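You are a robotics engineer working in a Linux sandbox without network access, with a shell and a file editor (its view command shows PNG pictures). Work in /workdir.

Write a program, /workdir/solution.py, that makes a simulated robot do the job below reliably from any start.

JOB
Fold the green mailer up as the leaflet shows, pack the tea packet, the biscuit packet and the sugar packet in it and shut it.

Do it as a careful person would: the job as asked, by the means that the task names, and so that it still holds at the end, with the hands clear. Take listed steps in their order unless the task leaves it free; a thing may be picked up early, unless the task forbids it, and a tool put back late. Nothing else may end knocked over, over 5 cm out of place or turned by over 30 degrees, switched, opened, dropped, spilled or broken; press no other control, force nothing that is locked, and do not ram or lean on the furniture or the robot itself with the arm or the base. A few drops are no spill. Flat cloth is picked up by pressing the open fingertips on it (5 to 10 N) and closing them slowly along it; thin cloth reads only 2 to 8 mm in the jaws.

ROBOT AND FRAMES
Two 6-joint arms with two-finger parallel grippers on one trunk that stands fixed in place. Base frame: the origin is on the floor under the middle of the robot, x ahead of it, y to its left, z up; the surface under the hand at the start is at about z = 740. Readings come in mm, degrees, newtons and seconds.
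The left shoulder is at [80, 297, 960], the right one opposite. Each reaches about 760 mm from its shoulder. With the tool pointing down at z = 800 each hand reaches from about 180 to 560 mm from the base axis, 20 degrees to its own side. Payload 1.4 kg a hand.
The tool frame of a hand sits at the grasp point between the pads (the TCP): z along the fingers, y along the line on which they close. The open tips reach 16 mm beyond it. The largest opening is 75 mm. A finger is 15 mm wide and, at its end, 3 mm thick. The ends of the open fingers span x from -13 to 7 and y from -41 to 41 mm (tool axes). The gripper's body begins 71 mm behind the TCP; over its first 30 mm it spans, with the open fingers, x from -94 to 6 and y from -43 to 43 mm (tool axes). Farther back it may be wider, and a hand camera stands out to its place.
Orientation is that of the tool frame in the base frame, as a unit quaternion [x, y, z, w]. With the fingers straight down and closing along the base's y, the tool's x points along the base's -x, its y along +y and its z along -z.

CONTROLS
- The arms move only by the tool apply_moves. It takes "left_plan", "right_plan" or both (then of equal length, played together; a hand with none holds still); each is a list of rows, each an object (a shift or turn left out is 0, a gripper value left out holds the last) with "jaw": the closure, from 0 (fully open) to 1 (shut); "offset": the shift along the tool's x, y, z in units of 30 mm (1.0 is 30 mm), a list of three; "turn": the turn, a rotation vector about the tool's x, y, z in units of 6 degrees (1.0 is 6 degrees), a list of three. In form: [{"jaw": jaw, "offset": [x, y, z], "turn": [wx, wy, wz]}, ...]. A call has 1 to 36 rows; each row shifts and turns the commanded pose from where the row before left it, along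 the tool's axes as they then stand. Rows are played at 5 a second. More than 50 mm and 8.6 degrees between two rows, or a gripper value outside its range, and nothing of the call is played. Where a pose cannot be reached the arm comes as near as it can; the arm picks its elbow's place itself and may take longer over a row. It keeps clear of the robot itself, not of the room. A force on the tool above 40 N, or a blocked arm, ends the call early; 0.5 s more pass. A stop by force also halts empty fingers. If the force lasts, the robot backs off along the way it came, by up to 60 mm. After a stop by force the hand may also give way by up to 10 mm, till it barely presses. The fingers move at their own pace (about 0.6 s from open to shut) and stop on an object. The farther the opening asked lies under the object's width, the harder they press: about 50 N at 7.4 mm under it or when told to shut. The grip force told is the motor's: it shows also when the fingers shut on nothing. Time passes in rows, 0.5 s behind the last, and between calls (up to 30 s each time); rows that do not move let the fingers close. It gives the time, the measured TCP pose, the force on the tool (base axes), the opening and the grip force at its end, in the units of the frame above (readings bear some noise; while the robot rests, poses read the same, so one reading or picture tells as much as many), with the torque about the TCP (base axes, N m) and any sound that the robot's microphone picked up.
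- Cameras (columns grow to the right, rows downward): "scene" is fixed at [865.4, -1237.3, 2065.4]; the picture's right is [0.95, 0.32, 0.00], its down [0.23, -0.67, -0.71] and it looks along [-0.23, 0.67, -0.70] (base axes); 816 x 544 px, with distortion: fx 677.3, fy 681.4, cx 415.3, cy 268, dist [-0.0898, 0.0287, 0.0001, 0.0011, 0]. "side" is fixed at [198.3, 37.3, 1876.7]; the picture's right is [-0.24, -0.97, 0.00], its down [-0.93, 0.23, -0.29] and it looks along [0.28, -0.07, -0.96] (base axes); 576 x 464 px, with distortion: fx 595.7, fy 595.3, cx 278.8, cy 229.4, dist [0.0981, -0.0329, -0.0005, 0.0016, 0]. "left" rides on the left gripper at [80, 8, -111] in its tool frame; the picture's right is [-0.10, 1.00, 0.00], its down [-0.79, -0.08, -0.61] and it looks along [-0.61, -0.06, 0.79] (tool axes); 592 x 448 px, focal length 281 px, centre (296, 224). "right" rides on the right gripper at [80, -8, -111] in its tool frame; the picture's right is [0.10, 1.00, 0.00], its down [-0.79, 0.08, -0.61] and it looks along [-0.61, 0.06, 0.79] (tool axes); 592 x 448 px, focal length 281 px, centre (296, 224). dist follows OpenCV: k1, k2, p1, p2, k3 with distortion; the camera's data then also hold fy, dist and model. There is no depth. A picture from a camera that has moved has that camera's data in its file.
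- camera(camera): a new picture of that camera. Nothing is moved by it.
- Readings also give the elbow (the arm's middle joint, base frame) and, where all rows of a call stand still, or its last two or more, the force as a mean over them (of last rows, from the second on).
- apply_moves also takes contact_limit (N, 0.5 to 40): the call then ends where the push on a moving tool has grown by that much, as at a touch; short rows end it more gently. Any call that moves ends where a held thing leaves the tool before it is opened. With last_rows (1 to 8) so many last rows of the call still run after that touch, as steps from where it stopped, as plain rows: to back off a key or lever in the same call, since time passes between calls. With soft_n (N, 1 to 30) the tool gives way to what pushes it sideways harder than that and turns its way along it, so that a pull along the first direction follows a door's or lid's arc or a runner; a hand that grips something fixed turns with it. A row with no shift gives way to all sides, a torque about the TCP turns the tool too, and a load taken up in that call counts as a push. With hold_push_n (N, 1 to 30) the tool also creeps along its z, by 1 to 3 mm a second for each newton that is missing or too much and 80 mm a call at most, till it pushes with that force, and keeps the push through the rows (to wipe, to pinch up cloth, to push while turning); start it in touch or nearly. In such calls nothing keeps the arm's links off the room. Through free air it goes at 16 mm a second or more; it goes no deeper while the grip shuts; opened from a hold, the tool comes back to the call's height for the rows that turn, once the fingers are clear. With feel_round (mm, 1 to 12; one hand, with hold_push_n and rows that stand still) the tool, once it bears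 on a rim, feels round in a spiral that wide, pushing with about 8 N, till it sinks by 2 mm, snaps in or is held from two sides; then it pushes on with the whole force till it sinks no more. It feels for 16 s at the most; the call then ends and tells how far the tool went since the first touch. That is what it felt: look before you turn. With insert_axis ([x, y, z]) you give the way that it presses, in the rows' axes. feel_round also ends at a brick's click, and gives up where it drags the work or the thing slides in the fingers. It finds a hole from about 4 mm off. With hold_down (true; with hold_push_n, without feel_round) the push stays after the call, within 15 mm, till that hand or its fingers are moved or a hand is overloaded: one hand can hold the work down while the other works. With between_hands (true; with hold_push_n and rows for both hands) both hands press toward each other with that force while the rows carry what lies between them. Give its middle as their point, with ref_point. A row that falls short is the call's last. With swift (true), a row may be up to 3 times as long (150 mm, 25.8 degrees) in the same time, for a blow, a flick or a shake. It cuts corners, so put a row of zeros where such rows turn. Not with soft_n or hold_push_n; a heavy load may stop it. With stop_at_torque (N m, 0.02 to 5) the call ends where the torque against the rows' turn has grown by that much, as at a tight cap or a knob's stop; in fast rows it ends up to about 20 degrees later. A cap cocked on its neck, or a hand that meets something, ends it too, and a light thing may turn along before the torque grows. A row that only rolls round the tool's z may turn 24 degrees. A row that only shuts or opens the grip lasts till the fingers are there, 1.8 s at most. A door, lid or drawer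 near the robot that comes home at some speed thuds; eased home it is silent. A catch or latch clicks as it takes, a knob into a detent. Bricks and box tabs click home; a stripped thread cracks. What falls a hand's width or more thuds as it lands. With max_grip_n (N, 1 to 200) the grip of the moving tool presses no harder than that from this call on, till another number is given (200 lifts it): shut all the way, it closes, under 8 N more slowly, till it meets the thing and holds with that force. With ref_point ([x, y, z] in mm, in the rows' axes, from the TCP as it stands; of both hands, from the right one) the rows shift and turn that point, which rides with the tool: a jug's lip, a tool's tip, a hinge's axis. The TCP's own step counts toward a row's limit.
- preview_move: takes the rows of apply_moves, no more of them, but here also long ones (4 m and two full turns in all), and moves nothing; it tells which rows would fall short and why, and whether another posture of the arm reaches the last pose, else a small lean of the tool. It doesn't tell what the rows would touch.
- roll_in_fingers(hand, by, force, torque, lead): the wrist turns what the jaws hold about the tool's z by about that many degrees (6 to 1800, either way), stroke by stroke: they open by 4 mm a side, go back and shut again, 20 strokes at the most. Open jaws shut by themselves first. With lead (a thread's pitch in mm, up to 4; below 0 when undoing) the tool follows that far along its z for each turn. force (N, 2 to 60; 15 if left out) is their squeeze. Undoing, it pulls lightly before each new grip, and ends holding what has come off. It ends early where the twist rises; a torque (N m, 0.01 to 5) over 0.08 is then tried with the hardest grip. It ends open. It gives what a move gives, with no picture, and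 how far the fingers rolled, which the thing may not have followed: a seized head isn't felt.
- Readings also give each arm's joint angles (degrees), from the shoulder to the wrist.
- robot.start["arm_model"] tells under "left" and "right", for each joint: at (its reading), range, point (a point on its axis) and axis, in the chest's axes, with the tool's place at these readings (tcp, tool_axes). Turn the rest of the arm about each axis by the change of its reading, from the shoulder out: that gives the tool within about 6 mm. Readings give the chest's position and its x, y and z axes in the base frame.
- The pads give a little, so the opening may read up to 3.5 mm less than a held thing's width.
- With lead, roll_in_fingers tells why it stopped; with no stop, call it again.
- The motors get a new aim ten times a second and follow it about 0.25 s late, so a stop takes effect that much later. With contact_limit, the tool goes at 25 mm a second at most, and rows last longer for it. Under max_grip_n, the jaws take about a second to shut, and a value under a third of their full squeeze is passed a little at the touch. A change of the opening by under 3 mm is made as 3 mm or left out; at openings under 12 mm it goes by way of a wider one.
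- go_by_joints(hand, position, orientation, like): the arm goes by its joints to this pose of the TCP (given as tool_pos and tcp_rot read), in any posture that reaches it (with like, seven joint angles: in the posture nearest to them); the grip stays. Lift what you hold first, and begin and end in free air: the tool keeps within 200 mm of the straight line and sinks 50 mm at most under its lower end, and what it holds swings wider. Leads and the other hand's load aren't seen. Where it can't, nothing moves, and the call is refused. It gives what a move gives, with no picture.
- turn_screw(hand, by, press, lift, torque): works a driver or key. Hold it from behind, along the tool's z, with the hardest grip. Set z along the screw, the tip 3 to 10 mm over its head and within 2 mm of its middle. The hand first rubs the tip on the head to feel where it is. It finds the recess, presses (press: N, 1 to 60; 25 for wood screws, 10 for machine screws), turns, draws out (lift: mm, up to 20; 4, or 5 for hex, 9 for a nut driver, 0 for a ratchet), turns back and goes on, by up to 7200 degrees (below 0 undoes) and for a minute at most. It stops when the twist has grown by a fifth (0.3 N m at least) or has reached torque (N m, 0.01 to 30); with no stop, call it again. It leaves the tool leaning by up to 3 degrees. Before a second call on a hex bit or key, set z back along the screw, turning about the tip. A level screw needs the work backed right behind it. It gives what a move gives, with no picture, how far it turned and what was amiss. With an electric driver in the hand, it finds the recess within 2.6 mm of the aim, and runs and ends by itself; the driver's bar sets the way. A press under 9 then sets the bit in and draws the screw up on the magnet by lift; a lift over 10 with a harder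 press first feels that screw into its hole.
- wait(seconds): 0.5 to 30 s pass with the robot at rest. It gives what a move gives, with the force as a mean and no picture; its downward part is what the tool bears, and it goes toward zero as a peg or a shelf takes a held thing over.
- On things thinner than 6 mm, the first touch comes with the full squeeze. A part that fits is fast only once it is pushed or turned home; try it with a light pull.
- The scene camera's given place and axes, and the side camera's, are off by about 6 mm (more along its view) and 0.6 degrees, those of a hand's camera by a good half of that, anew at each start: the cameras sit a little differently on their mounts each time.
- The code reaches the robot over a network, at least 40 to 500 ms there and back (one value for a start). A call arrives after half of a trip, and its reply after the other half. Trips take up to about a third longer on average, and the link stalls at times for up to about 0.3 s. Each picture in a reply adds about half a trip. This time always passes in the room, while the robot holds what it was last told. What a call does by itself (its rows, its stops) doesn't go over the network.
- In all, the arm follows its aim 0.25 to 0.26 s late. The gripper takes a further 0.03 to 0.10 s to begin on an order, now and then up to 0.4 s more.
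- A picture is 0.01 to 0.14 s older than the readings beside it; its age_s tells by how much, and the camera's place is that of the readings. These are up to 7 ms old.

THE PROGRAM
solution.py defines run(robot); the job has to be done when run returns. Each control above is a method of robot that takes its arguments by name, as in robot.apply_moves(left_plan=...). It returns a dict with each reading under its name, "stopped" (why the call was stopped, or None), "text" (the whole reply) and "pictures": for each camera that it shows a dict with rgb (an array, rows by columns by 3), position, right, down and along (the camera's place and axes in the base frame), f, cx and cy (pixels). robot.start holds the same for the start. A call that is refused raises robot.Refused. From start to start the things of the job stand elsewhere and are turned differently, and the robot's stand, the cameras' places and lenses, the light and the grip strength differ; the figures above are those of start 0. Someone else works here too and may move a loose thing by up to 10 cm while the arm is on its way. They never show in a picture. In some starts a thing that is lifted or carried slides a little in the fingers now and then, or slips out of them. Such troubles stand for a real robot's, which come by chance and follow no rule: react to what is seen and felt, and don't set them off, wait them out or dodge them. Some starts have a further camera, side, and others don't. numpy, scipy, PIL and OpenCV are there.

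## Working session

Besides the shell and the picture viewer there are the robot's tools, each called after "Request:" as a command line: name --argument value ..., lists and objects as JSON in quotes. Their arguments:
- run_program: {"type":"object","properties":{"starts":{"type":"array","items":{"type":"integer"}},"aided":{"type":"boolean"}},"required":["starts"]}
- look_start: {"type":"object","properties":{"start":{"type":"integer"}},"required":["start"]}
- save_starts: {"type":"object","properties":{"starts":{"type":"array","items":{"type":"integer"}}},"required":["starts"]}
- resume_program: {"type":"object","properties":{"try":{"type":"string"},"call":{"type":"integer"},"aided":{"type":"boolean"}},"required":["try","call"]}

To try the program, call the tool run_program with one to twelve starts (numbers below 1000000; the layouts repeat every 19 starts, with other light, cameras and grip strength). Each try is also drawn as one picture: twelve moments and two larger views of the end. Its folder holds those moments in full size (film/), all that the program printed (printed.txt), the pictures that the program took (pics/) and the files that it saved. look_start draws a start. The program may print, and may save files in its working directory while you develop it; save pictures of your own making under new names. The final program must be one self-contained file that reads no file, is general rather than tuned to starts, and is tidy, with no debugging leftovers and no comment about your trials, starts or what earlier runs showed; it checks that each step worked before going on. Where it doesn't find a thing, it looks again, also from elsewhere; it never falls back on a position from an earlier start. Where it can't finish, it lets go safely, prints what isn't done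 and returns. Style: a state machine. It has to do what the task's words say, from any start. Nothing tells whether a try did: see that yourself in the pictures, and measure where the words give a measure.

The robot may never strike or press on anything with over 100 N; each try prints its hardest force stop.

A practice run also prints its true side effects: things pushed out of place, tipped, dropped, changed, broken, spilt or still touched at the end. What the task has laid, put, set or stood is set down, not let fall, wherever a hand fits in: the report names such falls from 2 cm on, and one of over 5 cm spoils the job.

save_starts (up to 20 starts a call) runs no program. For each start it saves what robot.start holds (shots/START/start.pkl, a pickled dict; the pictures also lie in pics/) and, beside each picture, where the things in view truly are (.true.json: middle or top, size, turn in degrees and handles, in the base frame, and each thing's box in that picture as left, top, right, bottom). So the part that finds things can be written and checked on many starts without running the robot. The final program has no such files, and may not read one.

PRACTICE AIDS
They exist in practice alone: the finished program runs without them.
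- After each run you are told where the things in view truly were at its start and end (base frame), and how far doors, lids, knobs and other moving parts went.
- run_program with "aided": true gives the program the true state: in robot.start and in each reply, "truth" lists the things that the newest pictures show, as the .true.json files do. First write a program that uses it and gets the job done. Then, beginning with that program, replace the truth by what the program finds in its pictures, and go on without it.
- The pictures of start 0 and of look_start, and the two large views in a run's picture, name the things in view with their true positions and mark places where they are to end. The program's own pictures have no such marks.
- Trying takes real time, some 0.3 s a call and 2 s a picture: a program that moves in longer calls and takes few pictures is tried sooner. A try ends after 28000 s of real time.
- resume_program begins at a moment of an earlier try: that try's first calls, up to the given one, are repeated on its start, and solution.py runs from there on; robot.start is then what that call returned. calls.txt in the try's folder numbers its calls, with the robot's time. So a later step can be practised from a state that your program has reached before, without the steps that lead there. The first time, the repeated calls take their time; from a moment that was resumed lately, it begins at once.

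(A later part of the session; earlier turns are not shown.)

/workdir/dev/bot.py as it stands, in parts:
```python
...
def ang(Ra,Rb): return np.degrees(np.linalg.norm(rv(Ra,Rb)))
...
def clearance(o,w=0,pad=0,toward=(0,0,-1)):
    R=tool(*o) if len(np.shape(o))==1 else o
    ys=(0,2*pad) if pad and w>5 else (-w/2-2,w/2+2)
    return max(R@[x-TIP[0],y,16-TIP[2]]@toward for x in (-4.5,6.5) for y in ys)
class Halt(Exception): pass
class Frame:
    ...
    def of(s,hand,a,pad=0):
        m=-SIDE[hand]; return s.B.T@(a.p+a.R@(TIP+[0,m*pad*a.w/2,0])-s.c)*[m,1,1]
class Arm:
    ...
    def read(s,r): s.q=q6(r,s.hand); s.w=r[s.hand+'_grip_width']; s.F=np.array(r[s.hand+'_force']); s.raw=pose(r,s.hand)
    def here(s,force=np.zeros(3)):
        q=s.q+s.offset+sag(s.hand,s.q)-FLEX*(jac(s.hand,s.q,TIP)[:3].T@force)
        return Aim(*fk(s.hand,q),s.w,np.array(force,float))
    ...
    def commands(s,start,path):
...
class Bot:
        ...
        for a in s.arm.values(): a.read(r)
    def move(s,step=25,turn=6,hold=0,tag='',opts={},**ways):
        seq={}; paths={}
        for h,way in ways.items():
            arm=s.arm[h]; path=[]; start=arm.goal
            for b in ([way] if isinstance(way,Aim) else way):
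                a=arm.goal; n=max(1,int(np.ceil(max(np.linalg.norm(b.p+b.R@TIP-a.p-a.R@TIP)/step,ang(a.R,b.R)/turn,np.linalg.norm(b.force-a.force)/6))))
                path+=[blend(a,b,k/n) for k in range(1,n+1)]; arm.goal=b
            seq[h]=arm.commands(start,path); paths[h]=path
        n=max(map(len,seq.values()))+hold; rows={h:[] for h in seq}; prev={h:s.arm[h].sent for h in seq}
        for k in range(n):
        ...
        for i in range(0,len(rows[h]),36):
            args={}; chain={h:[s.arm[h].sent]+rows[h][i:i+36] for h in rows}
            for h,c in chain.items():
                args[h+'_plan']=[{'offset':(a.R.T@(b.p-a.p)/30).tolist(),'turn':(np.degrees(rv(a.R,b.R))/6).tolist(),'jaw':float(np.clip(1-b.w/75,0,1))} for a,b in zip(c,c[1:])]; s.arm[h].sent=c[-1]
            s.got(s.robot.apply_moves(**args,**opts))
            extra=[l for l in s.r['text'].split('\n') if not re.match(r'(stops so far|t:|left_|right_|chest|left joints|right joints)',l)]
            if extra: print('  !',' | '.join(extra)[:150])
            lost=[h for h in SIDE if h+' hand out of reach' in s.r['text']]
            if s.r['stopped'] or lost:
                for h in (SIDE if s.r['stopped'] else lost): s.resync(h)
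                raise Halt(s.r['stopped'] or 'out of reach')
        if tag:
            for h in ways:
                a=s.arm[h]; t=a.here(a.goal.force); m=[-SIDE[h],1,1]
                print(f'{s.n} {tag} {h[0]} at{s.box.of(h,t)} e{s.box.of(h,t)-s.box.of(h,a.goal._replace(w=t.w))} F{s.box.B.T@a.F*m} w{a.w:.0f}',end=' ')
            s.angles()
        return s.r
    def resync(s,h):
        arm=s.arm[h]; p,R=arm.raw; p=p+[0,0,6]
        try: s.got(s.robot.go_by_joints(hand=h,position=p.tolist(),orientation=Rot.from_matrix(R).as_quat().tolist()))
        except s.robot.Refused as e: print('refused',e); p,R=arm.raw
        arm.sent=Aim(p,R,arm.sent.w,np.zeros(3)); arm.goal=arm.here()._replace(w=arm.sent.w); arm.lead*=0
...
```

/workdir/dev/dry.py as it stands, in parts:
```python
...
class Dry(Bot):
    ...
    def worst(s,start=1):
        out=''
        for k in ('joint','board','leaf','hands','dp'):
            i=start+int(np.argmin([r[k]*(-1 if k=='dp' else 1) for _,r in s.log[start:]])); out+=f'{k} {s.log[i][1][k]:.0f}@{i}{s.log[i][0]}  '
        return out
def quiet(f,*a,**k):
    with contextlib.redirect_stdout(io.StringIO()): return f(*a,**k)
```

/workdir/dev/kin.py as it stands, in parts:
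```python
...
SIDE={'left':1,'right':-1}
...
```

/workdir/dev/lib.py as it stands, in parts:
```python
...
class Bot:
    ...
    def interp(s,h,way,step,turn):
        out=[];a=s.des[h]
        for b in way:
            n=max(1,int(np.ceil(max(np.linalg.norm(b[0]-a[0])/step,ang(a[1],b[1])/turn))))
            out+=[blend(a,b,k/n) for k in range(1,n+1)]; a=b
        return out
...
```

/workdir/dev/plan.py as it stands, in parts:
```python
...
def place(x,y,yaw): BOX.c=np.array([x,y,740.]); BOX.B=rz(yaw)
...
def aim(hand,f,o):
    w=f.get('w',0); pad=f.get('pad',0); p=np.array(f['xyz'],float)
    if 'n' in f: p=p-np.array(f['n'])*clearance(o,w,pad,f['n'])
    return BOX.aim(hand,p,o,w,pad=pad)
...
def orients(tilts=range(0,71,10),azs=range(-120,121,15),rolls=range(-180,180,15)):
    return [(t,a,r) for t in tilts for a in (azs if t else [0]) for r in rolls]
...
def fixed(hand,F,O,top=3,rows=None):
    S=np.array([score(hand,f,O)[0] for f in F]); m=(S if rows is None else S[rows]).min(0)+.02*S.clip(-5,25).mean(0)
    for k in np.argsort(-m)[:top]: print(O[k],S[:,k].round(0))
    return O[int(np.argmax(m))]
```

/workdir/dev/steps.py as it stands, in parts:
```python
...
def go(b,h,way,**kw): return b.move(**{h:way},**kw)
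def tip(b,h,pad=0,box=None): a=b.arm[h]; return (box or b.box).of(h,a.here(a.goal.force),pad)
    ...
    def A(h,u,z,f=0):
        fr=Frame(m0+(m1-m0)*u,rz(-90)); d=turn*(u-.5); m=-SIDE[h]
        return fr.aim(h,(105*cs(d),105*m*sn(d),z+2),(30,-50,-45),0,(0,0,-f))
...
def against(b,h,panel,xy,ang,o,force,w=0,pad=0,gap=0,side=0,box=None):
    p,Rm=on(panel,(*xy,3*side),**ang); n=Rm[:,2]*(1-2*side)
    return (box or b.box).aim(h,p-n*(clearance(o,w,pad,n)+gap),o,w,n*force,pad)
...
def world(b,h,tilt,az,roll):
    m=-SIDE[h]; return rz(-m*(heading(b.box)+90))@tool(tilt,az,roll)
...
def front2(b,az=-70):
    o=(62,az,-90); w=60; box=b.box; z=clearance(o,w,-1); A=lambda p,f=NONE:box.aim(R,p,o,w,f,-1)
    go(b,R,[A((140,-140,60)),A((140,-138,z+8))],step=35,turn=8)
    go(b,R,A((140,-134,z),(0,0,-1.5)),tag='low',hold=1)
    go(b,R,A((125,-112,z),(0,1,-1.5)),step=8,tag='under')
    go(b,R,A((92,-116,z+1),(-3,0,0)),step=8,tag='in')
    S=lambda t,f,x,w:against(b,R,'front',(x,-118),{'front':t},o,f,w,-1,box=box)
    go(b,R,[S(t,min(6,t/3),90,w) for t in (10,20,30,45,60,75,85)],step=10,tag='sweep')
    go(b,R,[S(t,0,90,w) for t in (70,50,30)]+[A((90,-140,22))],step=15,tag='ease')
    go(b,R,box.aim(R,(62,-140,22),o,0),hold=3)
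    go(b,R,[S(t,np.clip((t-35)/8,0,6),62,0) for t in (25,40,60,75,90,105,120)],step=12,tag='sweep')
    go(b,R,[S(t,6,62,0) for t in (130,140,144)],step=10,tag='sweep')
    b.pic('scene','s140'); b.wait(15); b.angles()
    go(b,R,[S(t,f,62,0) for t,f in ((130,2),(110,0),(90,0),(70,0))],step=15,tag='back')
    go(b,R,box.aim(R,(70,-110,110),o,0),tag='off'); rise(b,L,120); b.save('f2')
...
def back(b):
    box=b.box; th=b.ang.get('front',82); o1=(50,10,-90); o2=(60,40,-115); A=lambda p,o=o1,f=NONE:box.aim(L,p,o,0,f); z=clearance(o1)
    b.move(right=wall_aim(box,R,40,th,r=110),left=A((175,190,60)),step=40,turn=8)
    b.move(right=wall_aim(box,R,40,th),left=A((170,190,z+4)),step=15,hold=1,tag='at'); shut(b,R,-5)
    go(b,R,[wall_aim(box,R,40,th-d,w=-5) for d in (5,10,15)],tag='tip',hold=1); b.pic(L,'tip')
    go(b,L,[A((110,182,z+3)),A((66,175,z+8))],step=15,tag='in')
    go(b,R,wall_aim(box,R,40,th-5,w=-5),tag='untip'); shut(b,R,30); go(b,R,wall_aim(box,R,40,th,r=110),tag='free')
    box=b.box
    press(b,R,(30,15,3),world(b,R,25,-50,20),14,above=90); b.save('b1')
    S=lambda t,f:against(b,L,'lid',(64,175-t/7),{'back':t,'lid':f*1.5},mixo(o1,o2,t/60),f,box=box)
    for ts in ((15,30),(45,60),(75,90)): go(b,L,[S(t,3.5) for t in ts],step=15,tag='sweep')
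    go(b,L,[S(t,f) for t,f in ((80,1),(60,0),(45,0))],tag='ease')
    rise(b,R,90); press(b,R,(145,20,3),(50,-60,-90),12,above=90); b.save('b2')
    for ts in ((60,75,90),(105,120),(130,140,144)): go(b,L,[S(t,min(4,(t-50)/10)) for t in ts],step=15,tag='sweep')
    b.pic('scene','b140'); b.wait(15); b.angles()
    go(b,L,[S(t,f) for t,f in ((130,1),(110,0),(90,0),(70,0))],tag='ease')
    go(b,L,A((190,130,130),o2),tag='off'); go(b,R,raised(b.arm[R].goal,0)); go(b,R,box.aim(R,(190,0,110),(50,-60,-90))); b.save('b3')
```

Request:
resume_program --try "030_start12" --call 46 --aided true

```text
start 12: the program crashed; ended at 96 s after 5 calls; force stops 1, the hardest at 40 N; side effects: none; picture: runs/031_start12/film.png
truly, at the start (base frame, mm): green mailer middle [408.0, 50.0, 741.0], turned -90.0 degrees; tea packet middle [303.0, 476.0, 748.0], turned 45.0 degrees; green mailer inside top [412.0, 50.0, 743.0], turned -90.0 degrees; biscuit packet middle [433.0, 354.0, 748.0], turned -27.0 degrees; sugar packet middle [297.0, -202.0, 748.0], turned -116.0 degrees; green mailer right front ear middle [314.0, -67.0, 741.0], turned to -0.0 degrees (shut 90.0, open 0.0); green mailer front wall middle [313.0, 49.0, 741.0], turned to -0.0 degrees (shut 90.0, open 0.0); green mailer right outer wall middle [408.0, -80.0, 741.0], turned to -0.0 degrees (shut 90.0, open 0.0); green mailer left inner wall middle [407.0, 259.0, 741.0], turned to 0.0 degrees (shut 90.0, open 0.0); green mailer right wall top middle [408.0, -120.0, 741.0], turned to 0.0 degrees (shut 90.0, open 0.0); green mailer left wall top middle [407.0, 220.0, 741.0], turned to 0.0 degrees (shut 90.0, open 0.0); green mailer left front ear middle [313.0, 166.0, 741.0], turned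 to -0.0 degrees (shut 90.0, open 0.0); green mailer right inner wall middle [408.0, -159.0, 741.0], turned to 0.0 degrees (shut 90.0, open 0.0); green mailer left outer wall middle [407.0, 180.0, 741.0], turned to -0.0 degrees (shut 90.0, open 0.0); green mailer right back ear middle [502.0, -66.0, 741.0], turned to 0.0 degrees (shut 90.0, open 0.0); green mailer back wall middle [503.0, 50.0, 741.0], turned to -0.0 degrees (shut 90.0, open 0.0)
truly, at the end (base frame, mm): green mailer middle [416.0, 27.0, 741.0], turned -60.0 degrees; tea packet middle [303.0, 476.0, 748.0], turned 45.0 degrees; green mailer inside top [419.0, 29.0, 743.0], turned -60.0 degrees; biscuit packet middle [479.0, 441.0, 748.0], turned 1.0 degrees; sugar packet middle [402.0, -398.0, 748.0], turned 180.0 degrees; green mailer right front ear middle [393.0, -120.0, 749.0], turned to 15.8 degrees (shut 90.0, open 0.0); green mailer back wall middle [498.0, 76.0, 742.0], turned to 0.0 degrees (shut 90.0, open 0.0); green mailer front wall middle [334.0, -21.0, 742.0], turned to 0.0 degrees (shut 90.0, open 0.0); green mailer left outer wall middle [350.0, 139.0, 742.0], turned to 0.0 degrees (shut 90.0, open 0.0); green mailer right outer wall middle [481.0, -85.0, 742.0], turned to 0.0 degrees (shut 90.0, open 0.0); green mailer right wall top middle [502.0, -119.0, 742.0], turned to 0.1 degrees (shut 90.0, open 0.0); green mailer left back ear middle [438.0, 175.0, 742.0], turned to 0.0 degrees (shut 90.0, open 0.0); green mailer right inner wall middle [522.0, -153.0, 742.0], turned to 0.0 degrees (shut 90.0, open 0.0); green mailer left front ear middle [276.0, 80.0, 742.0], turned to 0.0 degrees (shut 90.0, open 0.0); green mailer right back ear middle [556.0, -26.0, 742.0], turned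 to 0.0 degrees (shut 90.0, open 0.0); green mailer left wall top middle [330.0, 174.0, 742.0], turned to -0.0 degrees (shut 90.0, open 0.0)
truly, parts that move: green mailer right front ear turns from 90 (shut) to 0 (open) degrees: -0 at the start, -0 to 35.3 on the way, 15.8 at the end; green mailer front wall turns from 90 (shut) to 0 (open) degrees: -0 at the start, -0 to -0 on the way, 0 at the end; green mailer right outer wall turns from 90 (shut) to 0 (open) degrees: -0 at the start, -0 to -0 on the way, 0 at the end; green mailer left inner wall turns from 90 (shut) to 0 (open) degrees: 0 at the start, 0 to 0 on the way, -0 at the end; green mailer right wall top turns from 90 (shut) to 0 (open) degrees: 0 at the start, 0 to 0.1 on the way, 0.1 at the end; green mailer left wall top turns from 90 (shut) to 0 (open) degrees: 0 at the start, 0 to 0 on the way, -0 at the end; green mailer left front ear turns from 90 (shut) to 0 (open) degrees: -0 at the start, -0 to -0 on the way, 0 at the end; green mailer right inner wall turns from 90 (shut) to 0 (open) degrees: 0 at the start, 0 to 0 on the way, 0 at the end
48 low r at[ 136.3 -120.2   25.8] e[ 1.1  0.5 -2.9] F[ 0.2 -1.1  1.4] w61 | [416.0, 27.0, 741.0] -60.0 0 
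  ! stopped in row 6 (right hand): the force on the tool passed its limit at 40 N (the readings are from after the stop); the commanded pose is now the me
Traceback (most recent call last):
  File "solution.py", line 5, in run
    front2(b)
    ~~~~~~^^^
  File "/workdir/dev/steps.py", line 89, in front2
    go(b,R,A((125,-112,z),(0,1,-1.5)),step=8,tag='under')
    ~~^^^^^^^^^^^^^^^^^^^^^^^^^^^^^^^^^^^^^^^^^^^^^^^^^^^
  File "/workdir/dev/steps.py", line 9, in go
    def go(b,h,way,**kw): return b.move(**{h:way},**kw)
                                 ~~~~~~^^^^^^^^^^^^^^^^
  File "/workdir/dev/bot.py", line 107, in move
    raise Halt(s.r['stopped'] or 'out of reach')
bot.Halt: out of reach
```

```bash
cd /workdir; tail -8 runs/031_start12/calls.txt | cut -c1-400; ls runs/031_start12 runs/031_start12/*/ | head -40; grep -n "stopped" runs/028_start12/calls.txt | cut -c1-400
```

```text
44 83.6 s apply_moves
45 85.4 s apply_moves
46 87.3 s apply_moves
47 91.1 s apply_moves
48 92.5 s apply_moves
49 94.3 s apply_moves
50 95.1 s go_by_joints
51 95.9 s go_by_joints
runs/031_start12:
calls.txt
film
film.png
printed.txt
solution.py

runs/031_start12/film/:
00_0s.png
01_6s.png
02_19s.png
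03_25s.png
04_36s.png
05_42s.png
06_53s.png
07_58s.png
08_70s.png
09_78s.png
10_91s.png
11_96s.png
```

```bash
cd /workdir; python3 - <<'EOF'
s=open('dev/bot.py').read()
s=s.replace("""            if s.r['stopped'] or lost:
                for h in (SIDE if s.r['stopped'] else lost): s.resync(h)
                raise Halt(s.r['stopped'] or 'out of reach')""","""            why=s.r['stopped']
            if why or lost:
                for h in SIDE: a=s.arm[h]; print('  halt',h,s.box.of(h,a.here()),s.box.B.T@a.F,s.r[h+'_torque'],a.w)
                for h in (SIDE if why else lost): s.resync(h)
                raise Halt(why or 'out of reach')""")
open('dev/bot.py','w').write(s)
EOF
```

```text
(no output)
```

Request:
resume_program --try "030_start12" --call 46 --aided true

```text
start 12: the program crashed; ended at 96 s after 5 calls; force stops 1, the hardest at 40 N; side effects: none; picture: runs/032_start12/film.png
truly, at the start (base frame, mm): green mailer middle [408.0, 50.0, 741.0], turned -90.0 degrees; tea packet middle [303.0, 476.0, 748.0], turned 45.0 degrees; green mailer inside top [412.0, 50.0, 743.0], turned -90.0 degrees; biscuit packet middle [433.0, 354.0, 748.0], turned -27.0 degrees; sugar packet middle [297.0, -202.0, 748.0], turned -116.0 degrees; green mailer right front ear middle [314.0, -67.0, 741.0], turned to -0.0 degrees (shut 90.0, open 0.0); green mailer front wall middle [313.0, 49.0, 741.0], turned to -0.0 degrees (shut 90.0, open 0.0); green mailer right outer wall middle [408.0, -80.0, 741.0], turned to -0.0 degrees (shut 90.0, open 0.0); green mailer left inner wall middle [407.0, 259.0, 741.0], turned to 0.0 degrees (shut 90.0, open 0.0); green mailer right wall top middle [408.0, -120.0, 741.0], turned to 0.0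 degrees (shut 90.0, open 0.0); green mailer left wall top middle [407.0, 220.0, 741.0], turned to 0.0 degrees (shut 90.0, open 0.0); green mailer left front ear middle [313.0, 166.0, 741.0], turned to -0.0 degrees (shut 90.0, open 0.0); green mailer right inner wall middle [408.0, -159.0, 741.0], turned to 0.0 degrees (shut 90.0, open 0.0); green mailer left outer wall middle [407.0, 180.0, 741.0], turned to -0.0 degrees (shut 90.0, open 0.0); green mailer right back ear middle [502.0, -66.0, 741.0], turned to 0.0 degrees (shut 90.0, open 0.0); green mailer back wall middle [503.0, 50.0, 741.0], turned to -0.0 degrees (shut 90.0, open 0.0)
truly, at the end (base frame, mm): green mailer middle [416.0, 27.0, 741.0], turned -60.0 degrees; tea packet middle [303.0, 476.0, 748.0], turned 45.0 degrees; green mailer inside top [419.0, 29.0, 743.0], turned -60.0 degrees; biscuit packet middle [479.0, 441.0, 748.0], turned 1.0 degrees; sugar packet middle [402.0, -398.0, 748.0], turned 180.0 degrees; green mailer right front ear middle [393.0, -120.0, 749.0], turned to 15.8 degrees (shut 90.0, open 0.0); green mailer back wall middle [498.0, 76.0, 742.0], turned to 0.0 degrees (shut 90.0, open 0.0); green mailer front wall middle [334.0, -21.0, 742.0], turned to 0.0 degrees (shut 90.0, open 0.0); green mailer left outer wall middle [350.0, 139.0, 742.0], turned to 0.0 degrees (shut 90.0, open 0.0); green mailer right outer wall middle [481.0, -85.0, 742.0], turned to 0.0 degrees (shut 90.0, open 0.0); green mailer right wall top middle [502.0, -119.0, 742.0], turned to 0.1 degrees (shut 90.0, open 0.0); green mailer left back ear middle [438.0, 175.0, 742.0], turned to 0.0 degrees (shut 90.0, open 0.0); green mailer right inner wall middle [522.0, -153.0, 742.0], turned to 0.0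 degrees (shut 90.0, open 0.0); green mailer left front ear middle [276.0, 80.0, 742.0], turned to 0.0 degrees (shut 90.0, open 0.0); green mailer right back ear middle [556.0, -26.0, 742.0], turned to 0.0 degrees (shut 90.0, open 0.0); green mailer left wall top middle [330.0, 174.0, 742.0], turned to -0.0 degrees (shut 90.0, open 0.0)
truly, parts that move: green mailer right front ear turns from 90 (shut) to 0 (open) degrees: -0 at the start, -0 to 15.8 on the way, 15.8 at the end; green mailer front wall turns from 90 (shut) to 0 (open) degrees: -0 at the start, -0 to -0 on the way, 0 at the end; green mailer right outer wall turns from 90 (shut) to 0 (open) degrees: -0 at the start, -0 to -0 on the way, 0 at the end; green mailer left inner wall turns from 90 (shut) to 0 (open) degrees: 0 at the start, 0 to 0 on the way, 0 at the end; green mailer right wall top turns from 90 (shut) to 0 (open) degrees: 0 at the start, 0 to 0.1 on the way, 0.1 at the end; green mailer left wall top turns from 90 (shut) to 0 (open) degrees: 0 at the start, 0 to 0 on the way, -0 at the end; green mailer left front ear turns from 90 (shut) to 0 (open) degrees: -0 at the start, -0 to -0 on the way, 0 at the end; green mailer right inner wall turns from 90 (shut) to 0 (open) degrees: 0 at the start, 0 to 0 on the way, 0 at the end
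48 low r at[ 136.3 -120.2   25.8] e[ 1.1  0.5 -2.9] F[ 0.2 -1.1  1.4] w61 | [416.0, 27.0, 741.0] -60.0 0 
  ! stopped in row 6 (right hand): the force on the tool passed its limit at 40 N (the readings are from after the stop); the commanded pose is now the me
  halt left [ 6.7 11.9  7.3] [-1.   0.3  5.3] [-0.01, 0.02, -0.02] 0.0
  halt right [ 128.4 -104.    26. ] [-0.3  0.7  0.2] [0.01, 0.0, -0.04] 61.0
Traceback (most recent call last):
  File "solution.py", line 5, in run
    front2(b)
    ~~~~~~^^^
  File "/workdir/dev/steps.py", line 89, in front2
    go(b,R,A((125,-112,z),(0,1,-1.5)),step=8,tag='under')
    ~~^^^^^^^^^^^^^^^^^^^^^^^^^^^^^^^^^^^^^^^^^^^^^^^^^^^
  File "/workdir/dev/steps.py", line 9, in go
    def go(b,h,way,**kw): return b.move(**{h:way},**kw)
                                 ~~~~~~^^^^^^^^^^^^^^^^
  File "/workdir/dev/bot.py", line 109, in move
    raise Halt(why or 'out of reach')
bot.Halt: stopped in row 6 (right hand): the force on the tool passed its limit at 40 N (the readings are from after the stop); the commanded pose is now the measured one
```

```bash
cd /workdir; python3 - <<'EOF'
s=open('dev/bot.py').read()
s=s.replace("def move(s,step=25,turn=6,hold=0,tag='',opts={},**ways):\n        seq={}; paths={}","def move(s,step=25,turn=6,hold=0,tag='',opts={},again=1,**ways):\n        seq={}; paths={}")
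s=s.replace("""                for h in (SIDE if why else lost): s.resync(h)
                raise Halt(why or 'out of reach')""","""                held={h:a.goal for h,a in s.arm.items() if h not in ways}
                for h in (SIDE if why else lost): s.resync(h)
                if not(again and why and 'passed its limit' in why): raise Halt(why or 'out of reach')
                if held: s.move(again=0,**held)
                rest={h:p[int(np.argmin([np.linalg.norm(a.p-s.arm[h].goal.p) for a in p])):] for h,p in paths.items()}
                return s.move(step,turn,hold,tag,opts,again-1,**rest)""")
s=s.replace("p=p+[0,0,6]","p=p+[0,0,4]")
open('dev/bot.py','w').write(s)
s=open('dev/steps.py').read()
s=s.replace("""    go(b,R,A((140,-134,z),(0,0,-1.5)),tag='low',hold=1)
    go(b,R,A((125,-112,z),(0,1,-1.5)),step=8,tag='under')
    go(b,R,A((92,-116,z+1),(-3,0,0)),step=8,tag='in')""","""    go(b,R,A((140,-136,z-3),(0,0,-2)),step=6,tag='low'); z=tip(b,R,-1,box)[2]+2
    go(b,R,A((140,-136,z)),tag='hover')
    go(b,R,A((128,-116,z)),step=6,tag='under')
    go(b,R,A((92,-118,z+1),(-3,0,0)),step=8,tag='in')""")
open('dev/steps.py','w').write(s)
EOF
```

```text
(no output)
```

Request:
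resume_program --try "030_start12" --call 46 --aided true

```text
start 12: the program crashed; ended at 105 s after 9 calls; force stops 0; side effects: tp box is still touched; picture: runs/033_start12/film.png
truly, at the start (base frame, mm): green mailer middle [408.0, 50.0, 741.0], turned -90.0 degrees; tea packet middle [303.0, 476.0, 748.0], turned 45.0 degrees; green mailer inside top [412.0, 50.0, 743.0], turned -90.0 degrees; biscuit packet middle [433.0, 354.0, 748.0], turned -27.0 degrees; sugar packet middle [297.0, -202.0, 748.0], turned -116.0 degrees; green mailer right front ear middle [314.0, -67.0, 741.0], turned to -0.0 degrees (shut 90.0, open 0.0); green mailer front wall middle [313.0, 49.0, 741.0], turned to -0.0 degrees (shut 90.0, open 0.0); green mailer right outer wall middle [408.0, -80.0, 741.0], turned to -0.0 degrees (shut 90.0, open 0.0); green mailer left inner wall middle [407.0, 259.0, 741.0], turned to 0.0 degrees (shut 90.0, open 0.0); green mailer right wall top middle [408.0, -120.0, 741.0], turned to 0.0 degrees (shut 90.0, open 0.0); green mailer left wall top middle [407.0, 220.0, 741.0], turned to 0.0 degrees (shut 90.0, open 0.0); green mailer left front ear middle [313.0, 166.0, 741.0], turned to -0.0 degrees (shut 90.0, open 0.0); green mailer right inner wall middle [408.0, -159.0, 741.0], turned to 0.0 degrees (shut 90.0, open 0.0); green mailer left outer wall middle [407.0, 180.0, 741.0], turned to -0.0 degrees (shut 90.0, open 0.0); green mailer right back ear middle [502.0, -66.0, 741.0], turned to 0.0 degrees (shut 90.0, open 0.0); green mailer back wall middle [503.0, 50.0, 741.0], turned to -0.0 degrees (shut 90.0, open 0.0)
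truly, at the end (base frame, mm): green mailer middle [416.0, 27.0, 741.0], turned -60.0 degrees; tea packet middle [303.0, 476.0, 748.0], turned 45.0 degrees; green mailer inside top [419.0, 29.0, 743.0], turned -60.0 degrees; biscuit packet middle [479.0, 441.0, 748.0], turned 1.0 degrees; sugar packet middle [402.0, -398.0, 748.0], turned 180.0 degrees; green mailer back wall middle [498.0, 76.0, 741.0], turned to 0.0 degrees (shut 90.0, open 0.0); green mailer right front ear middle [406.0, -112.0, 771.0], turned to 17.8 degrees (shut 90.0, open 0.0); green mailer front wall middle [342.0, -16.0, 766.0], turned to 42.6 degrees (shut 90.0, open 0.0); green mailer left outer wall middle [350.0, 139.0, 742.0], turned to 0.0 degrees (shut 90.0, open 0.0); green mailer left back ear middle [438.0, 175.0, 742.0], turned to 0.0 degrees (shut 90.0, open 0.0); green mailer left front ear middle [284.0, 85.0, 765.0], turned to 0.0 degrees (shut 90.0, open 0.0); green mailer right outer wall middle [482.0, -85.0, 741.0], turned to 0.0 degrees (shut 90.0, open 0.0); green mailer right back ear middle [556.0, -26.0, 742.0], turned to 0.0 degrees (shut 90.0, open 0.0); green mailer left wall top middle [330.0, 174.0, 742.0], turned to -0.0 degrees (shut 90.0, open 0.0); green mailer lid middle [579.0, 123.0, 742.0], turned to -0.0 degrees (shut 90.0, open 0.0); green mailer right wall top middle [502.0, -119.0, 742.0], turned to 0.1 degrees (shut 90.0, open 0.0)
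truly, parts that move: green mailer right front ear turns from 90 (shut) to 0 (open) degrees: -0 at the start, -0 to 20.2 on the way, 17.8 at the end; green mailer front wall turns from 90 (shut) to 0 (open) degrees: -0 at the start, -0 to 87.2 on the way, 42.6 at the end; green mailer right outer wall turns from 90 (shut) to 0 (open) degrees: -0 at the start, -0 to -0 on the way, 0 at the end; green mailer left inner wall turns from 90 (shut) to 0 (open) degrees: 0 at the start, 0 to 0 on the way, 0 at the end; green mailer right wall top turns from 90 (shut) to 0 (open) degrees: 0 at the start, 0 to 0.1 on the way, 0.1 at the end; green mailer left wall top turns from 90 (shut) to 0 (open) degrees: 0 at the start, 0 to 0 on the way, -0 at the end; green mailer left front ear turns from 90 (shut) to 0 (open) degrees: -0 at the start, -0 to -0 on the way, 0 at the end; green mailer right inner wall turns from 90 (shut) to 0 (open) degrees: 0 at the start, 0 to 0 on the way, 0 at the end
48 low r at[ 135.7 -121.2   25.7] e[ 0.5  1.6 -0.1] F[ 1.1 -4.5  6.7] w61 | [416.0, 27.0, 741.0] -60.0 0 
49 hover r at[ 133.1 -124.5   26.5] e[-2.  -1.8 -0.7] F[ 0.4  0.2 -3.2] w61 | [416.0, 27.0, 741.0] -60.0 0 
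50 under r at[ 123.8 -101.2   26.4] e[ 0.6  1.5 -0.8] F[ 0.7 -1.   2.7] w61 | [416.0, 27.0, 741.0] -60.0 0 
51 in r at[  89.7 -107.2   26. ] e[ 2.5 -2.5 -2.3] F[ 5.7 -0.9  2.9] w61 | [416.0, 27.0, 741.0] -60.0 0 fearR=19 front=5
52 sweep r at[ 93.7 -48.8  86.7] e[8.5 6.1 0.2] F[ 0.8 -4.2  0.4] w61 | [416.0, 27.0, 741.0] -60.0 0 fearR=20 front=87
53 ease r at[  84.1 -128.2   46. ] e[-1.  -1.5 -2.5] F[-0.9  0.9  2.2] w61 | [416.0, 27.0, 741.0] -60.0 0 fearR=18 front=43
IK! right -2 [ 14.8  51.2 162.  -90.2  59.4  71.7]
  ! right hand out of reach, approached as far as the arm can: row 3 (row 3: the arm would meet the robot's body; short by 22.0 mm and 4.0 degrees)
  halt left [11.1 10.4  2.5] [-0.4  0.3 22.7] [0.06, 0.01, 0.0] 0.0
  halt right [  65.6 -145.4   21.9] [0.4 0.1 1.4] [-0.03, 0.07, 0.07] 0.0
refused it found no way there; nothing moved
Traceback (most recent call last):
  File "solution.py", line 5, in run
    front2(b)
    ~~~~~~^^^
  File "/workdir/dev/steps.py", line 95, in front2
    go(b,R,box.aim(R,(62,-140,22),o,0),hold=3)
    ~~^^^^^^^^^^^^^^^^^^^^^^^^^^^^^^^^^^^^^^^^
  File "/workdir/dev/steps.py", line 9, in go
    def go(b,h,way,**kw): return b.move(**{h:way},**kw)
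                                 ~~~~~~^^^^^^^^^^^^^^^^
  File "/workdir/dev/bot.py", line 110, in move
    if not(again and why and 'passed its limit' in why): raise Halt(why or 'out of reach')
                                                         ^^^^^^^^^^^^^^^^^^^^^^^^^^^^^^^^^
bot.Halt: out of reach
```

```bash
cd /workdir; python3 - <<'EOF'
s=open('dev/steps.py').read()
old=s[s.index("    go(b,R,[S(t,0,90,w) for t in (70,50,30)]"):s.index("    go(b,R,[S(t,6,62,0) for t in (130")]
new='''    go(b,R,[S(t,0,90,w) for t in (70,50,28)]+[S(28,0,62,w)],step=15,tag='ease')
    go(b,R,[S(t,np.clip((t-35)/8,0,6),62,np.interp(t,(45,90,120),(w,28,0))) for t in (40,60,75,90,105,120)],step=12,tag='sweep')
'''
s=s.replace(old,new)
s=s.replace("((130,2),(110,0),(90,0),(70,0))],step=15,tag='back')","((130,2),(110,0),(90,0),(72,0))],step=15,tag='back')")
open('dev/steps.py','w').write(s)
EOF
cd dev; python3 -c "
from dry import *
from steps import *
b=Dry(416,27,-60); quiet(front,b); quiet(front2,b); print(b.worst()); n=len(b.log); b.ang['front']=82; quiet(back,b); print(b.worst(n))
for t,r in b.log[12:]: print(t,*[f'{v:.0f}' for v in r.values()],end=' | ')
"
```

```text
joint 12@19in  board 25@25off  leaf 99@1go:9  hands 34@8pry:29  dp 93@14press  
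joint -8@50off  board 38@27back:105  leaf 45@44go:9  hands 39@40sweep  dp 89@37press  
go:9 52 65 99 38 4 | go:9 57 99 99 40 11 | press 60 99 99 48 93 | go:9 18 61 99 63 7 | low 21 61 99 99 9 | hover 21 51 99 99 8 | under 19 63 99 99 6 | in 12 37 99 96 16 | sweep 14 40 99 35 24 | ease 14 35 99 42 8 | sweep 16 47 99 45 15 | sweep 28 99 99 50 22 | back 19 49 99 51 9 | off 14 25 99 81 6 | rise:16 41 99 99 97 15 | back:105 16 38 99 99 10 | at 35 99 99 99 11 | go:9 44 99 99 99 11 | tip 45 74 99 99 8 | in 37 99 99 99 8 | untip 44 71 99 99 5 | go:9 45 99 99 99 5 | free 36 99 99 99 13 | go:9 42 99 99 99 9 | go:9 57 99 99 99 14 | press 62 99 99 99 89 | sweep 28 99 99 99 14 | sweep 7 99 99 84 13 | sweep 9 99 99 39 14 | ease 4 99 99 45 7 | rise:16 54 99 99 98 17 | go:9 49 99 74 99 10 | go:9 49 99 45 99 5 | press 51 99 53 99 82 | sweep 9 99 99 99 15 | sweep 26 99 99 99 12 | sweep 26 99 99 99 23 | ease 14 99 99 99 8 | off -8 99 99 99 29 | go:9 49 99 46 99 23 | go:9 45 99 55 99 16 | 
```

```bash
cd /workdir; sed -i "s/go(b,L,A((190,130,130),o2),tag='off')/go(b,L,[A((110,130,115),o2),A((190,110,115),(35,0,-90))],tag='off')/" dev/steps.py; cd dev; python3 -c "
from dry import *
from steps import *
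b=Dry(416,27,-60); quiet(front,b); quiet(front2,b); print(b.worst()); n=len(b.log); b.ang['front']=82; quiet(back,b); print(b.worst(n))
"
```

```text
joint 12@19in  board 25@25off  leaf 99@1go:9  hands 34@8pry:29  dp 93@14press  
joint -1@50off  board 38@27back:105  leaf 45@44go:9  hands 39@40sweep  dp 89@37press  
```

Request:
resume_program --try "030_start12" --call 46 --aided true

```text
start 12: the program ran to its end; ended at 209 s after 46 calls; force stops 0; side effects: none; picture: runs/034_start12/film.png
truly, at the start (base frame, mm): green mailer middle [408.0, 50.0, 741.0], turned -90.0 degrees; tea packet middle [303.0, 476.0, 748.0], turned 45.0 degrees; green mailer inside top [412.0, 50.0, 743.0], turned -90.0 degrees; biscuit packet middle [433.0, 354.0, 748.0], turned -27.0 degrees; sugar packet middle [297.0, -202.0, 748.0], turned -116.0 degrees; green mailer right front ear middle [314.0, -67.0, 741.0], turned to -0.0 degrees (shut 90.0, open 0.0); green mailer front wall middle [313.0, 49.0, 741.0], turned to -0.0 degrees (shut 90.0, open 0.0); green mailer right outer wall middle [408.0, -80.0, 741.0], turned to -0.0 degrees (shut 90.0, open 0.0); green mailer left inner wall middle [407.0, 259.0, 741.0], turned to 0.0 degrees (shut 90.0, open 0.0); green mailer right wall top middle [408.0, -120.0, 741.0], turned to 0.0 degrees (shut 90.0, open 0.0); green mailer left wall top middle [407.0, 220.0, 741.0], turned to 0.0 degrees (shut 90.0, open 0.0); green mailer left front ear middle [313.0, 166.0, 741.0], turned to -0.0 degrees (shut 90.0, open 0.0); green mailer right inner wall middle [408.0, -159.0, 741.0], turned to 0.0 degrees (shut 90.0, open 0.0); green mailer left outer wall middle [407.0, 180.0, 741.0], turned to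 -0.0 degrees (shut 90.0, open 0.0); green mailer right back ear middle [502.0, -66.0, 741.0], turned to 0.0 degrees (shut 90.0, open 0.0); green mailer back wall middle [503.0, 50.0, 741.0], turned to -0.0 degrees (shut 90.0, open 0.0)
truly, at the end (base frame, mm): green mailer middle [417.0, 28.0, 742.0], turned -59.0 degrees; tea packet middle [303.0, 476.0, 748.0], turned 45.0 degrees; green mailer inside top [420.0, 30.0, 743.0], turned -59.0 degrees; biscuit packet middle [479.0, 441.0, 748.0], turned 1.0 degrees; sugar packet middle [402.0, -398.0, 748.0], turned 180.0 degrees; green mailer right inner wall middle [524.0, -151.0, 742.0], turned to -0.0 degrees (shut 90.0, open 0.0); green mailer right wall top middle [504.0, -118.0, 742.0], turned to 0.8 degrees (shut 90.0, open 0.0); green mailer right outer wall middle [483.0, -84.0, 741.0], turned to -0.0 degrees (shut 90.0, open 0.0); green mailer right front ear middle [409.0, -111.0, 772.0], turned to 16.9 degrees (shut 90.0, open 0.0); green mailer left back ear middle [437.0, 176.0, 742.0], turned to 1.1 degrees (shut 90.0, open 0.0); green mailer left inner wall middle [309.0, 207.0, 742.0], turned to -0.0 degrees (shut 90.0, open 0.0); green mailer left wall top middle [329.0, 173.0, 742.0], turned to -0.0 degrees (shut 90.0, open 0.0); green mailer left lid wing middle [523.0, 219.0, 742.0], turned to 0.6 degrees (shut 90.0, open 0.0); green mailer right back ear middle [557.0, -24.0, 742.0], turned to 0.2 degrees (shut 90.0, open 0.0); green mailer left outer wall middle [350.0, 139.0, 742.0], turned to 0.4 degrees (shut 90.0, open 0.0); green mailer front wall middle [344.0, -16.0, 767.0], turned to 45.6 degrees (shut 90.0, open 0.0)
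truly, parts that move: green mailer right front ear turns from 90 (shut) to 0 (open) degrees: -0 at the start, -0 to 20.5 on the way, 16.9 at the end; green mailer front wall turns from 90 (shut) to 0 (open) degrees: -0 at the start, -0 to 86.7 on the way, 45.6 at the end; green mailer right outer wall turns from 90 (shut) to 0 (open) degrees: -0 at the start, -0 to 0.4 on the way, -0 at the end; green mailer left inner wall turns from 90 (shut) to 0 (open) degrees: 0 at the start, 0 to 0 on the way, -0 at the end; green mailer right wall top turns from 90 (shut) to 0 (open) degrees: 0 at the start, 0 to 0.8 on the way, 0.8 at the end; green mailer left wall top turns from 90 (shut) to 0 (open) degrees: 0 at the start, 0 to 0 on the way, -0 at the end; green mailer left front ear turns from 90 (shut) to 0 (open) degrees: -0 at the start, -0 to -0 on the way, 0 at the end; green mailer right inner wall turns from 90 (shut) to 0 (open) degrees: 0 at the start, 0 to 0 on the way, -0 at the end
, 27.0, 741.0] -60.0 0 fearR=20 front=87
53 ease r at[  57.5 -100.1   51.7] e[ 0.3 -1.1 -1.9] F[0.6 0.2 1.8] w61 | [416.0, 27.0, 741.0] -60.0 0 fearR=18 front=42
54 sweep r at[ 71.9 -22.   56.5] e[ 9.9 11.   1.9] F[-0.5 -2.3  1.6] w0 | [416.0, 27.0, 741.0] -60.0 0 front=51 bearL=1
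55 sweep r at[69.5 -7.5 48.1] e[7.5 6.3 8.4] F[-0.5 -2.1  3.6] w0 | [416.0, 27.0, 741.0] -60.0 0 fearR=20 front=60
| [416.0, 28.0, 741.0] -59.0 0 front=62
58 back r at[ 60.5 -85.5  52.8] e[-0.9 -1.8 -3.2] F[-0.5  0.9  1.2] w0 | [416.0, 28.0, 741.0] -59.0 0 fearR=17 front=50
59 off r at[  69.9 -110.2  112.1] e[0.9 1.5 2.1] F[-1.4  2.8 -2.8] w0 | [416.0, 28.0, 741.0] -59.0 0 
SAVED f2 call 60
62 at r at[ 39.5 -91.3  40.8] e[-0.5  0.8 -0.9] F[ 0.3 -2.   1.9] w29 62 at l at[169.3 192.3   6.5] e[-0.7  2.3  0.3] F[ 1.9 -3.1  0.5] w0 | [416.0, 28.0, 741.0] -59.0 0 
65 tip r at[  38.2 -102.3   29.2] e[ 0.1  0.3 -2.5] F[-0.3  1.3  2.2] w2 | [418.0, 27.0, 742.0] -59.0 0 front=36
67 in l at[ 65.8 175.2  13.7] e[-2.1  1.4  3.6] F[ 2.5 -3.8  2.2] w0 | [418.0, 27.0, 742.0] -59.0 0 
68 untip r at[ 39.  -95.   39.2] e[0.4 0.8 0.6] F[-1.1 -0.9 -0.8] w2 | [417.0, 27.0, 743.0] -59.0 1 front=46
71 free r at[  41.2 -131.    89. ] e[ 1.7 -1.2  2.6] F[ 0.5 -0.5 -3. ] w30 | [417.0, 28.0, 742.0] -59.0 0 
74 press r at[28.6 13.4  1.9] e[-0.5 -2.1 -4.7] F[-1.5  0.9 15.1] w0 | [417.0, 27.0, 741.0] -59.0 0 
SAVED b1 call 74
75 sweep l at[ 60.8 150.4  68.2] e[-4.  -7.8 13.3] F[ 2.4 -4.8  0.2] w0 | [417.0, 27.0, 741.0] -59.0 0 
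76 sweep l at[ 63.5 106.8 101.1] e[ -1.3 -10.8   8.4] F[ 1.3 -1.7  1.5] w0 | [417.0, 27.0, 741.0] -59.0 0 
77 sweep l at[65.1 53.7 97.4] e[  0.3 -10.1  -7.7] F[-1.3  4.8 -1.3] w0 | [417.0, 27.0, 741.0] -59.0 0 
78 ease l at[ 62.8 142.1  67. ] e[-2.  -0.2 -6.7] F[-2.   2.6 -1.6] w0 | [417.0, 27.0, 741.0] -59.0 0 
82 press r at[145.1  20.8  -1.1] e[ 0.1  0.8 -6.3] F[ 2.4 -1.  13. ] w0 | [417.0, 28.0, 742.0] -59.0 0 
SAVED b2 call 82
83 sweep l at[64.6 49.7 97.5] e[  0.6 -13.1  -7.8] F[-1.1  5.3 -1.6] w0 | [417.0, 28.0, 742.0] -59.0 0 
84 sweep l at[66.9  0.6 77.5] e[  2.9 -11.5 -11.6] F[-0.6  4.2 -1.7] w0 | [417.0, 28.0, 742.0] -59.0 0 
85 sweep l at[ 68.5 -23.8  45.9] e[  4.5  -6.4 -13.4] F[0.3 1.2 1. ] w0 | [417.0, 28.0, 742.0] -59.0 0 
| [417.0, 28.0, 742.0] -59.0 0 
88 ease l at[ 63.4 101.5 101.3] e[-0.6 -1.1  2.9] F[ 0.9 -6.1  0.8] w0 | [417.0, 28.0, 742.0] -59.0 0 
89 off l at[188.9 110.2 115.6] e[-1.1  0.2  0.6] F[-1.3  2.8 -0.9] w0 | [417.0, 28.0, 742.0] -59.0 0 
SAVED b3 call 91
```

```bash
cd /workdir/dev; cat > /tmp/t.py <<'EOF'
import sys; sys.path.insert(0,'/workdir/dev')
from dry import *
from steps import *
import plan
from plan import orients
def flipped(box,al):
    Rm=rx(-al); piv=np.array([0,59,1.5]); return Frame(box.c+box.B@(piv-Rm@piv),box.B@Rm)
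b=Dry(425,25,-54); arm=b.arm[L]
for xy in ((40,100),(70,105),(70,115)):
  res=[]
  for o in orients(range(10,61,10),range(0,91,15),range(-180,180,20)):
    a=b.box.aim(L,(*xy,3+clearance(o)),o,0,(0,0,-14)); q,m=ik(L,a.p,a.R)
    if m<10: continue
    c=arm.commands(a,[a])[-1]; m=min(m,ik(L,c.p,c.R)[1])
    if m<8: continue
    P,N=geo.world(L,a[:2],0); Q=(P-b.box.c)@b.box.B; d=np.linalg.norm(P-a.p,axis=1)
    if (Q[d>40,2]).min()<12: continue
    k=(np.abs(Q[:,0])<255)&(np.hypot(Q[:,1]-59,Q[:,2])<np.where(np.abs(Q[:,0])<155,200,128))
    al=180-np.degrees(np.arctan2(Q[k,2],Q[k,1]-59)).max()
    res.append((al,o,m,np.linalg.norm(c.p-a.p)))
  for r in sorted(res,reverse=True)[:5]: print(xy,'%.0f'%r[0],r[1],'%.0f %.0f'%r[2:])
EOF
python3 /tmp/t.py
```

```text
(40, 100) 119 (50, 45, -60) 36 56
(40, 100) 115 (40, 60, -60) 12 52
(40, 100) 113 (50, 45, -80) 32 58
(40, 100) 112 (40, 45, -60) 38 55
(40, 100) 110 (30, 60, -80) 14 51
(70, 105) 121 (50, 45, -60) 37 52
(70, 105) 120 (40, 60, -80) 16 49
(70, 105) 116 (40, 60, -60) 18 48
(70, 105) 116 (50, 45, -80) 35 53
(70, 105) 114 (40, 45, -60) 40 50
(70, 115) 123 (50, 45, -60) 33 53
(70, 115) 123 (40, 60, -80) 11 50
(70, 115) 121 (50, 45, -80) 32 54
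(70, 115) 119 (50, 30, -60) 39 56
(70, 115) 119 (40, 60, -60) 15 49
```

```bash
cd /workdir/dev; cat > /tmp/t.py <<'EOF'
import sys; sys.path.insert(0,'/workdir/dev')
from dry import *
from steps import *
import plan
from plan import *
place(425,25,-54); b=Dry(425,25,-54)
O=orients(range(0,51,10),range(-45,46,15),range(-180,180,20))
for xy in ((40,25),(75,25),(75,35),(40,40),(110,25)):
  F=[dict(xyz=(*xy,3),n=(0,0,-1),ang={'back':78,'front':t},ignore=('base','outerL','outerR'),other=against(b,R,'front',(70,-111),{'front':t},(62,-70,-90),0,60,-1)) for t in (90,115,130,144)]
  print(xy); fixed(L,F,O,top=2)
EOF
time python3 /tmp/t.py
```

```text
(40, 25)
(30, 0, 0) [4. 4. 4. 4.]
(30, 0, 20) [4. 4. 4. 4.]
(75, 25)
(20, -15, 20) [10.  7. 10.  8.]
(10, -15, 20) [7. 7. 7. 7.]
(75, 35)
(20, -30, 40) [9. 5. 9. 9.]
(30, -15, 40) [9. 5. 6. 5.]
(40, 40)
(30, -30, 20) [7. 4. 4. 7.]
(30, -15, 40) [4. 4. 4. 4.]
(110, 25)
(40, 0, 20) [18. 18. 15. 13.]
(30, 0, 20) [14. 14. 12. 11.]
real	0m12.099s
user	0m11.134s
sys	0m1.106s
```

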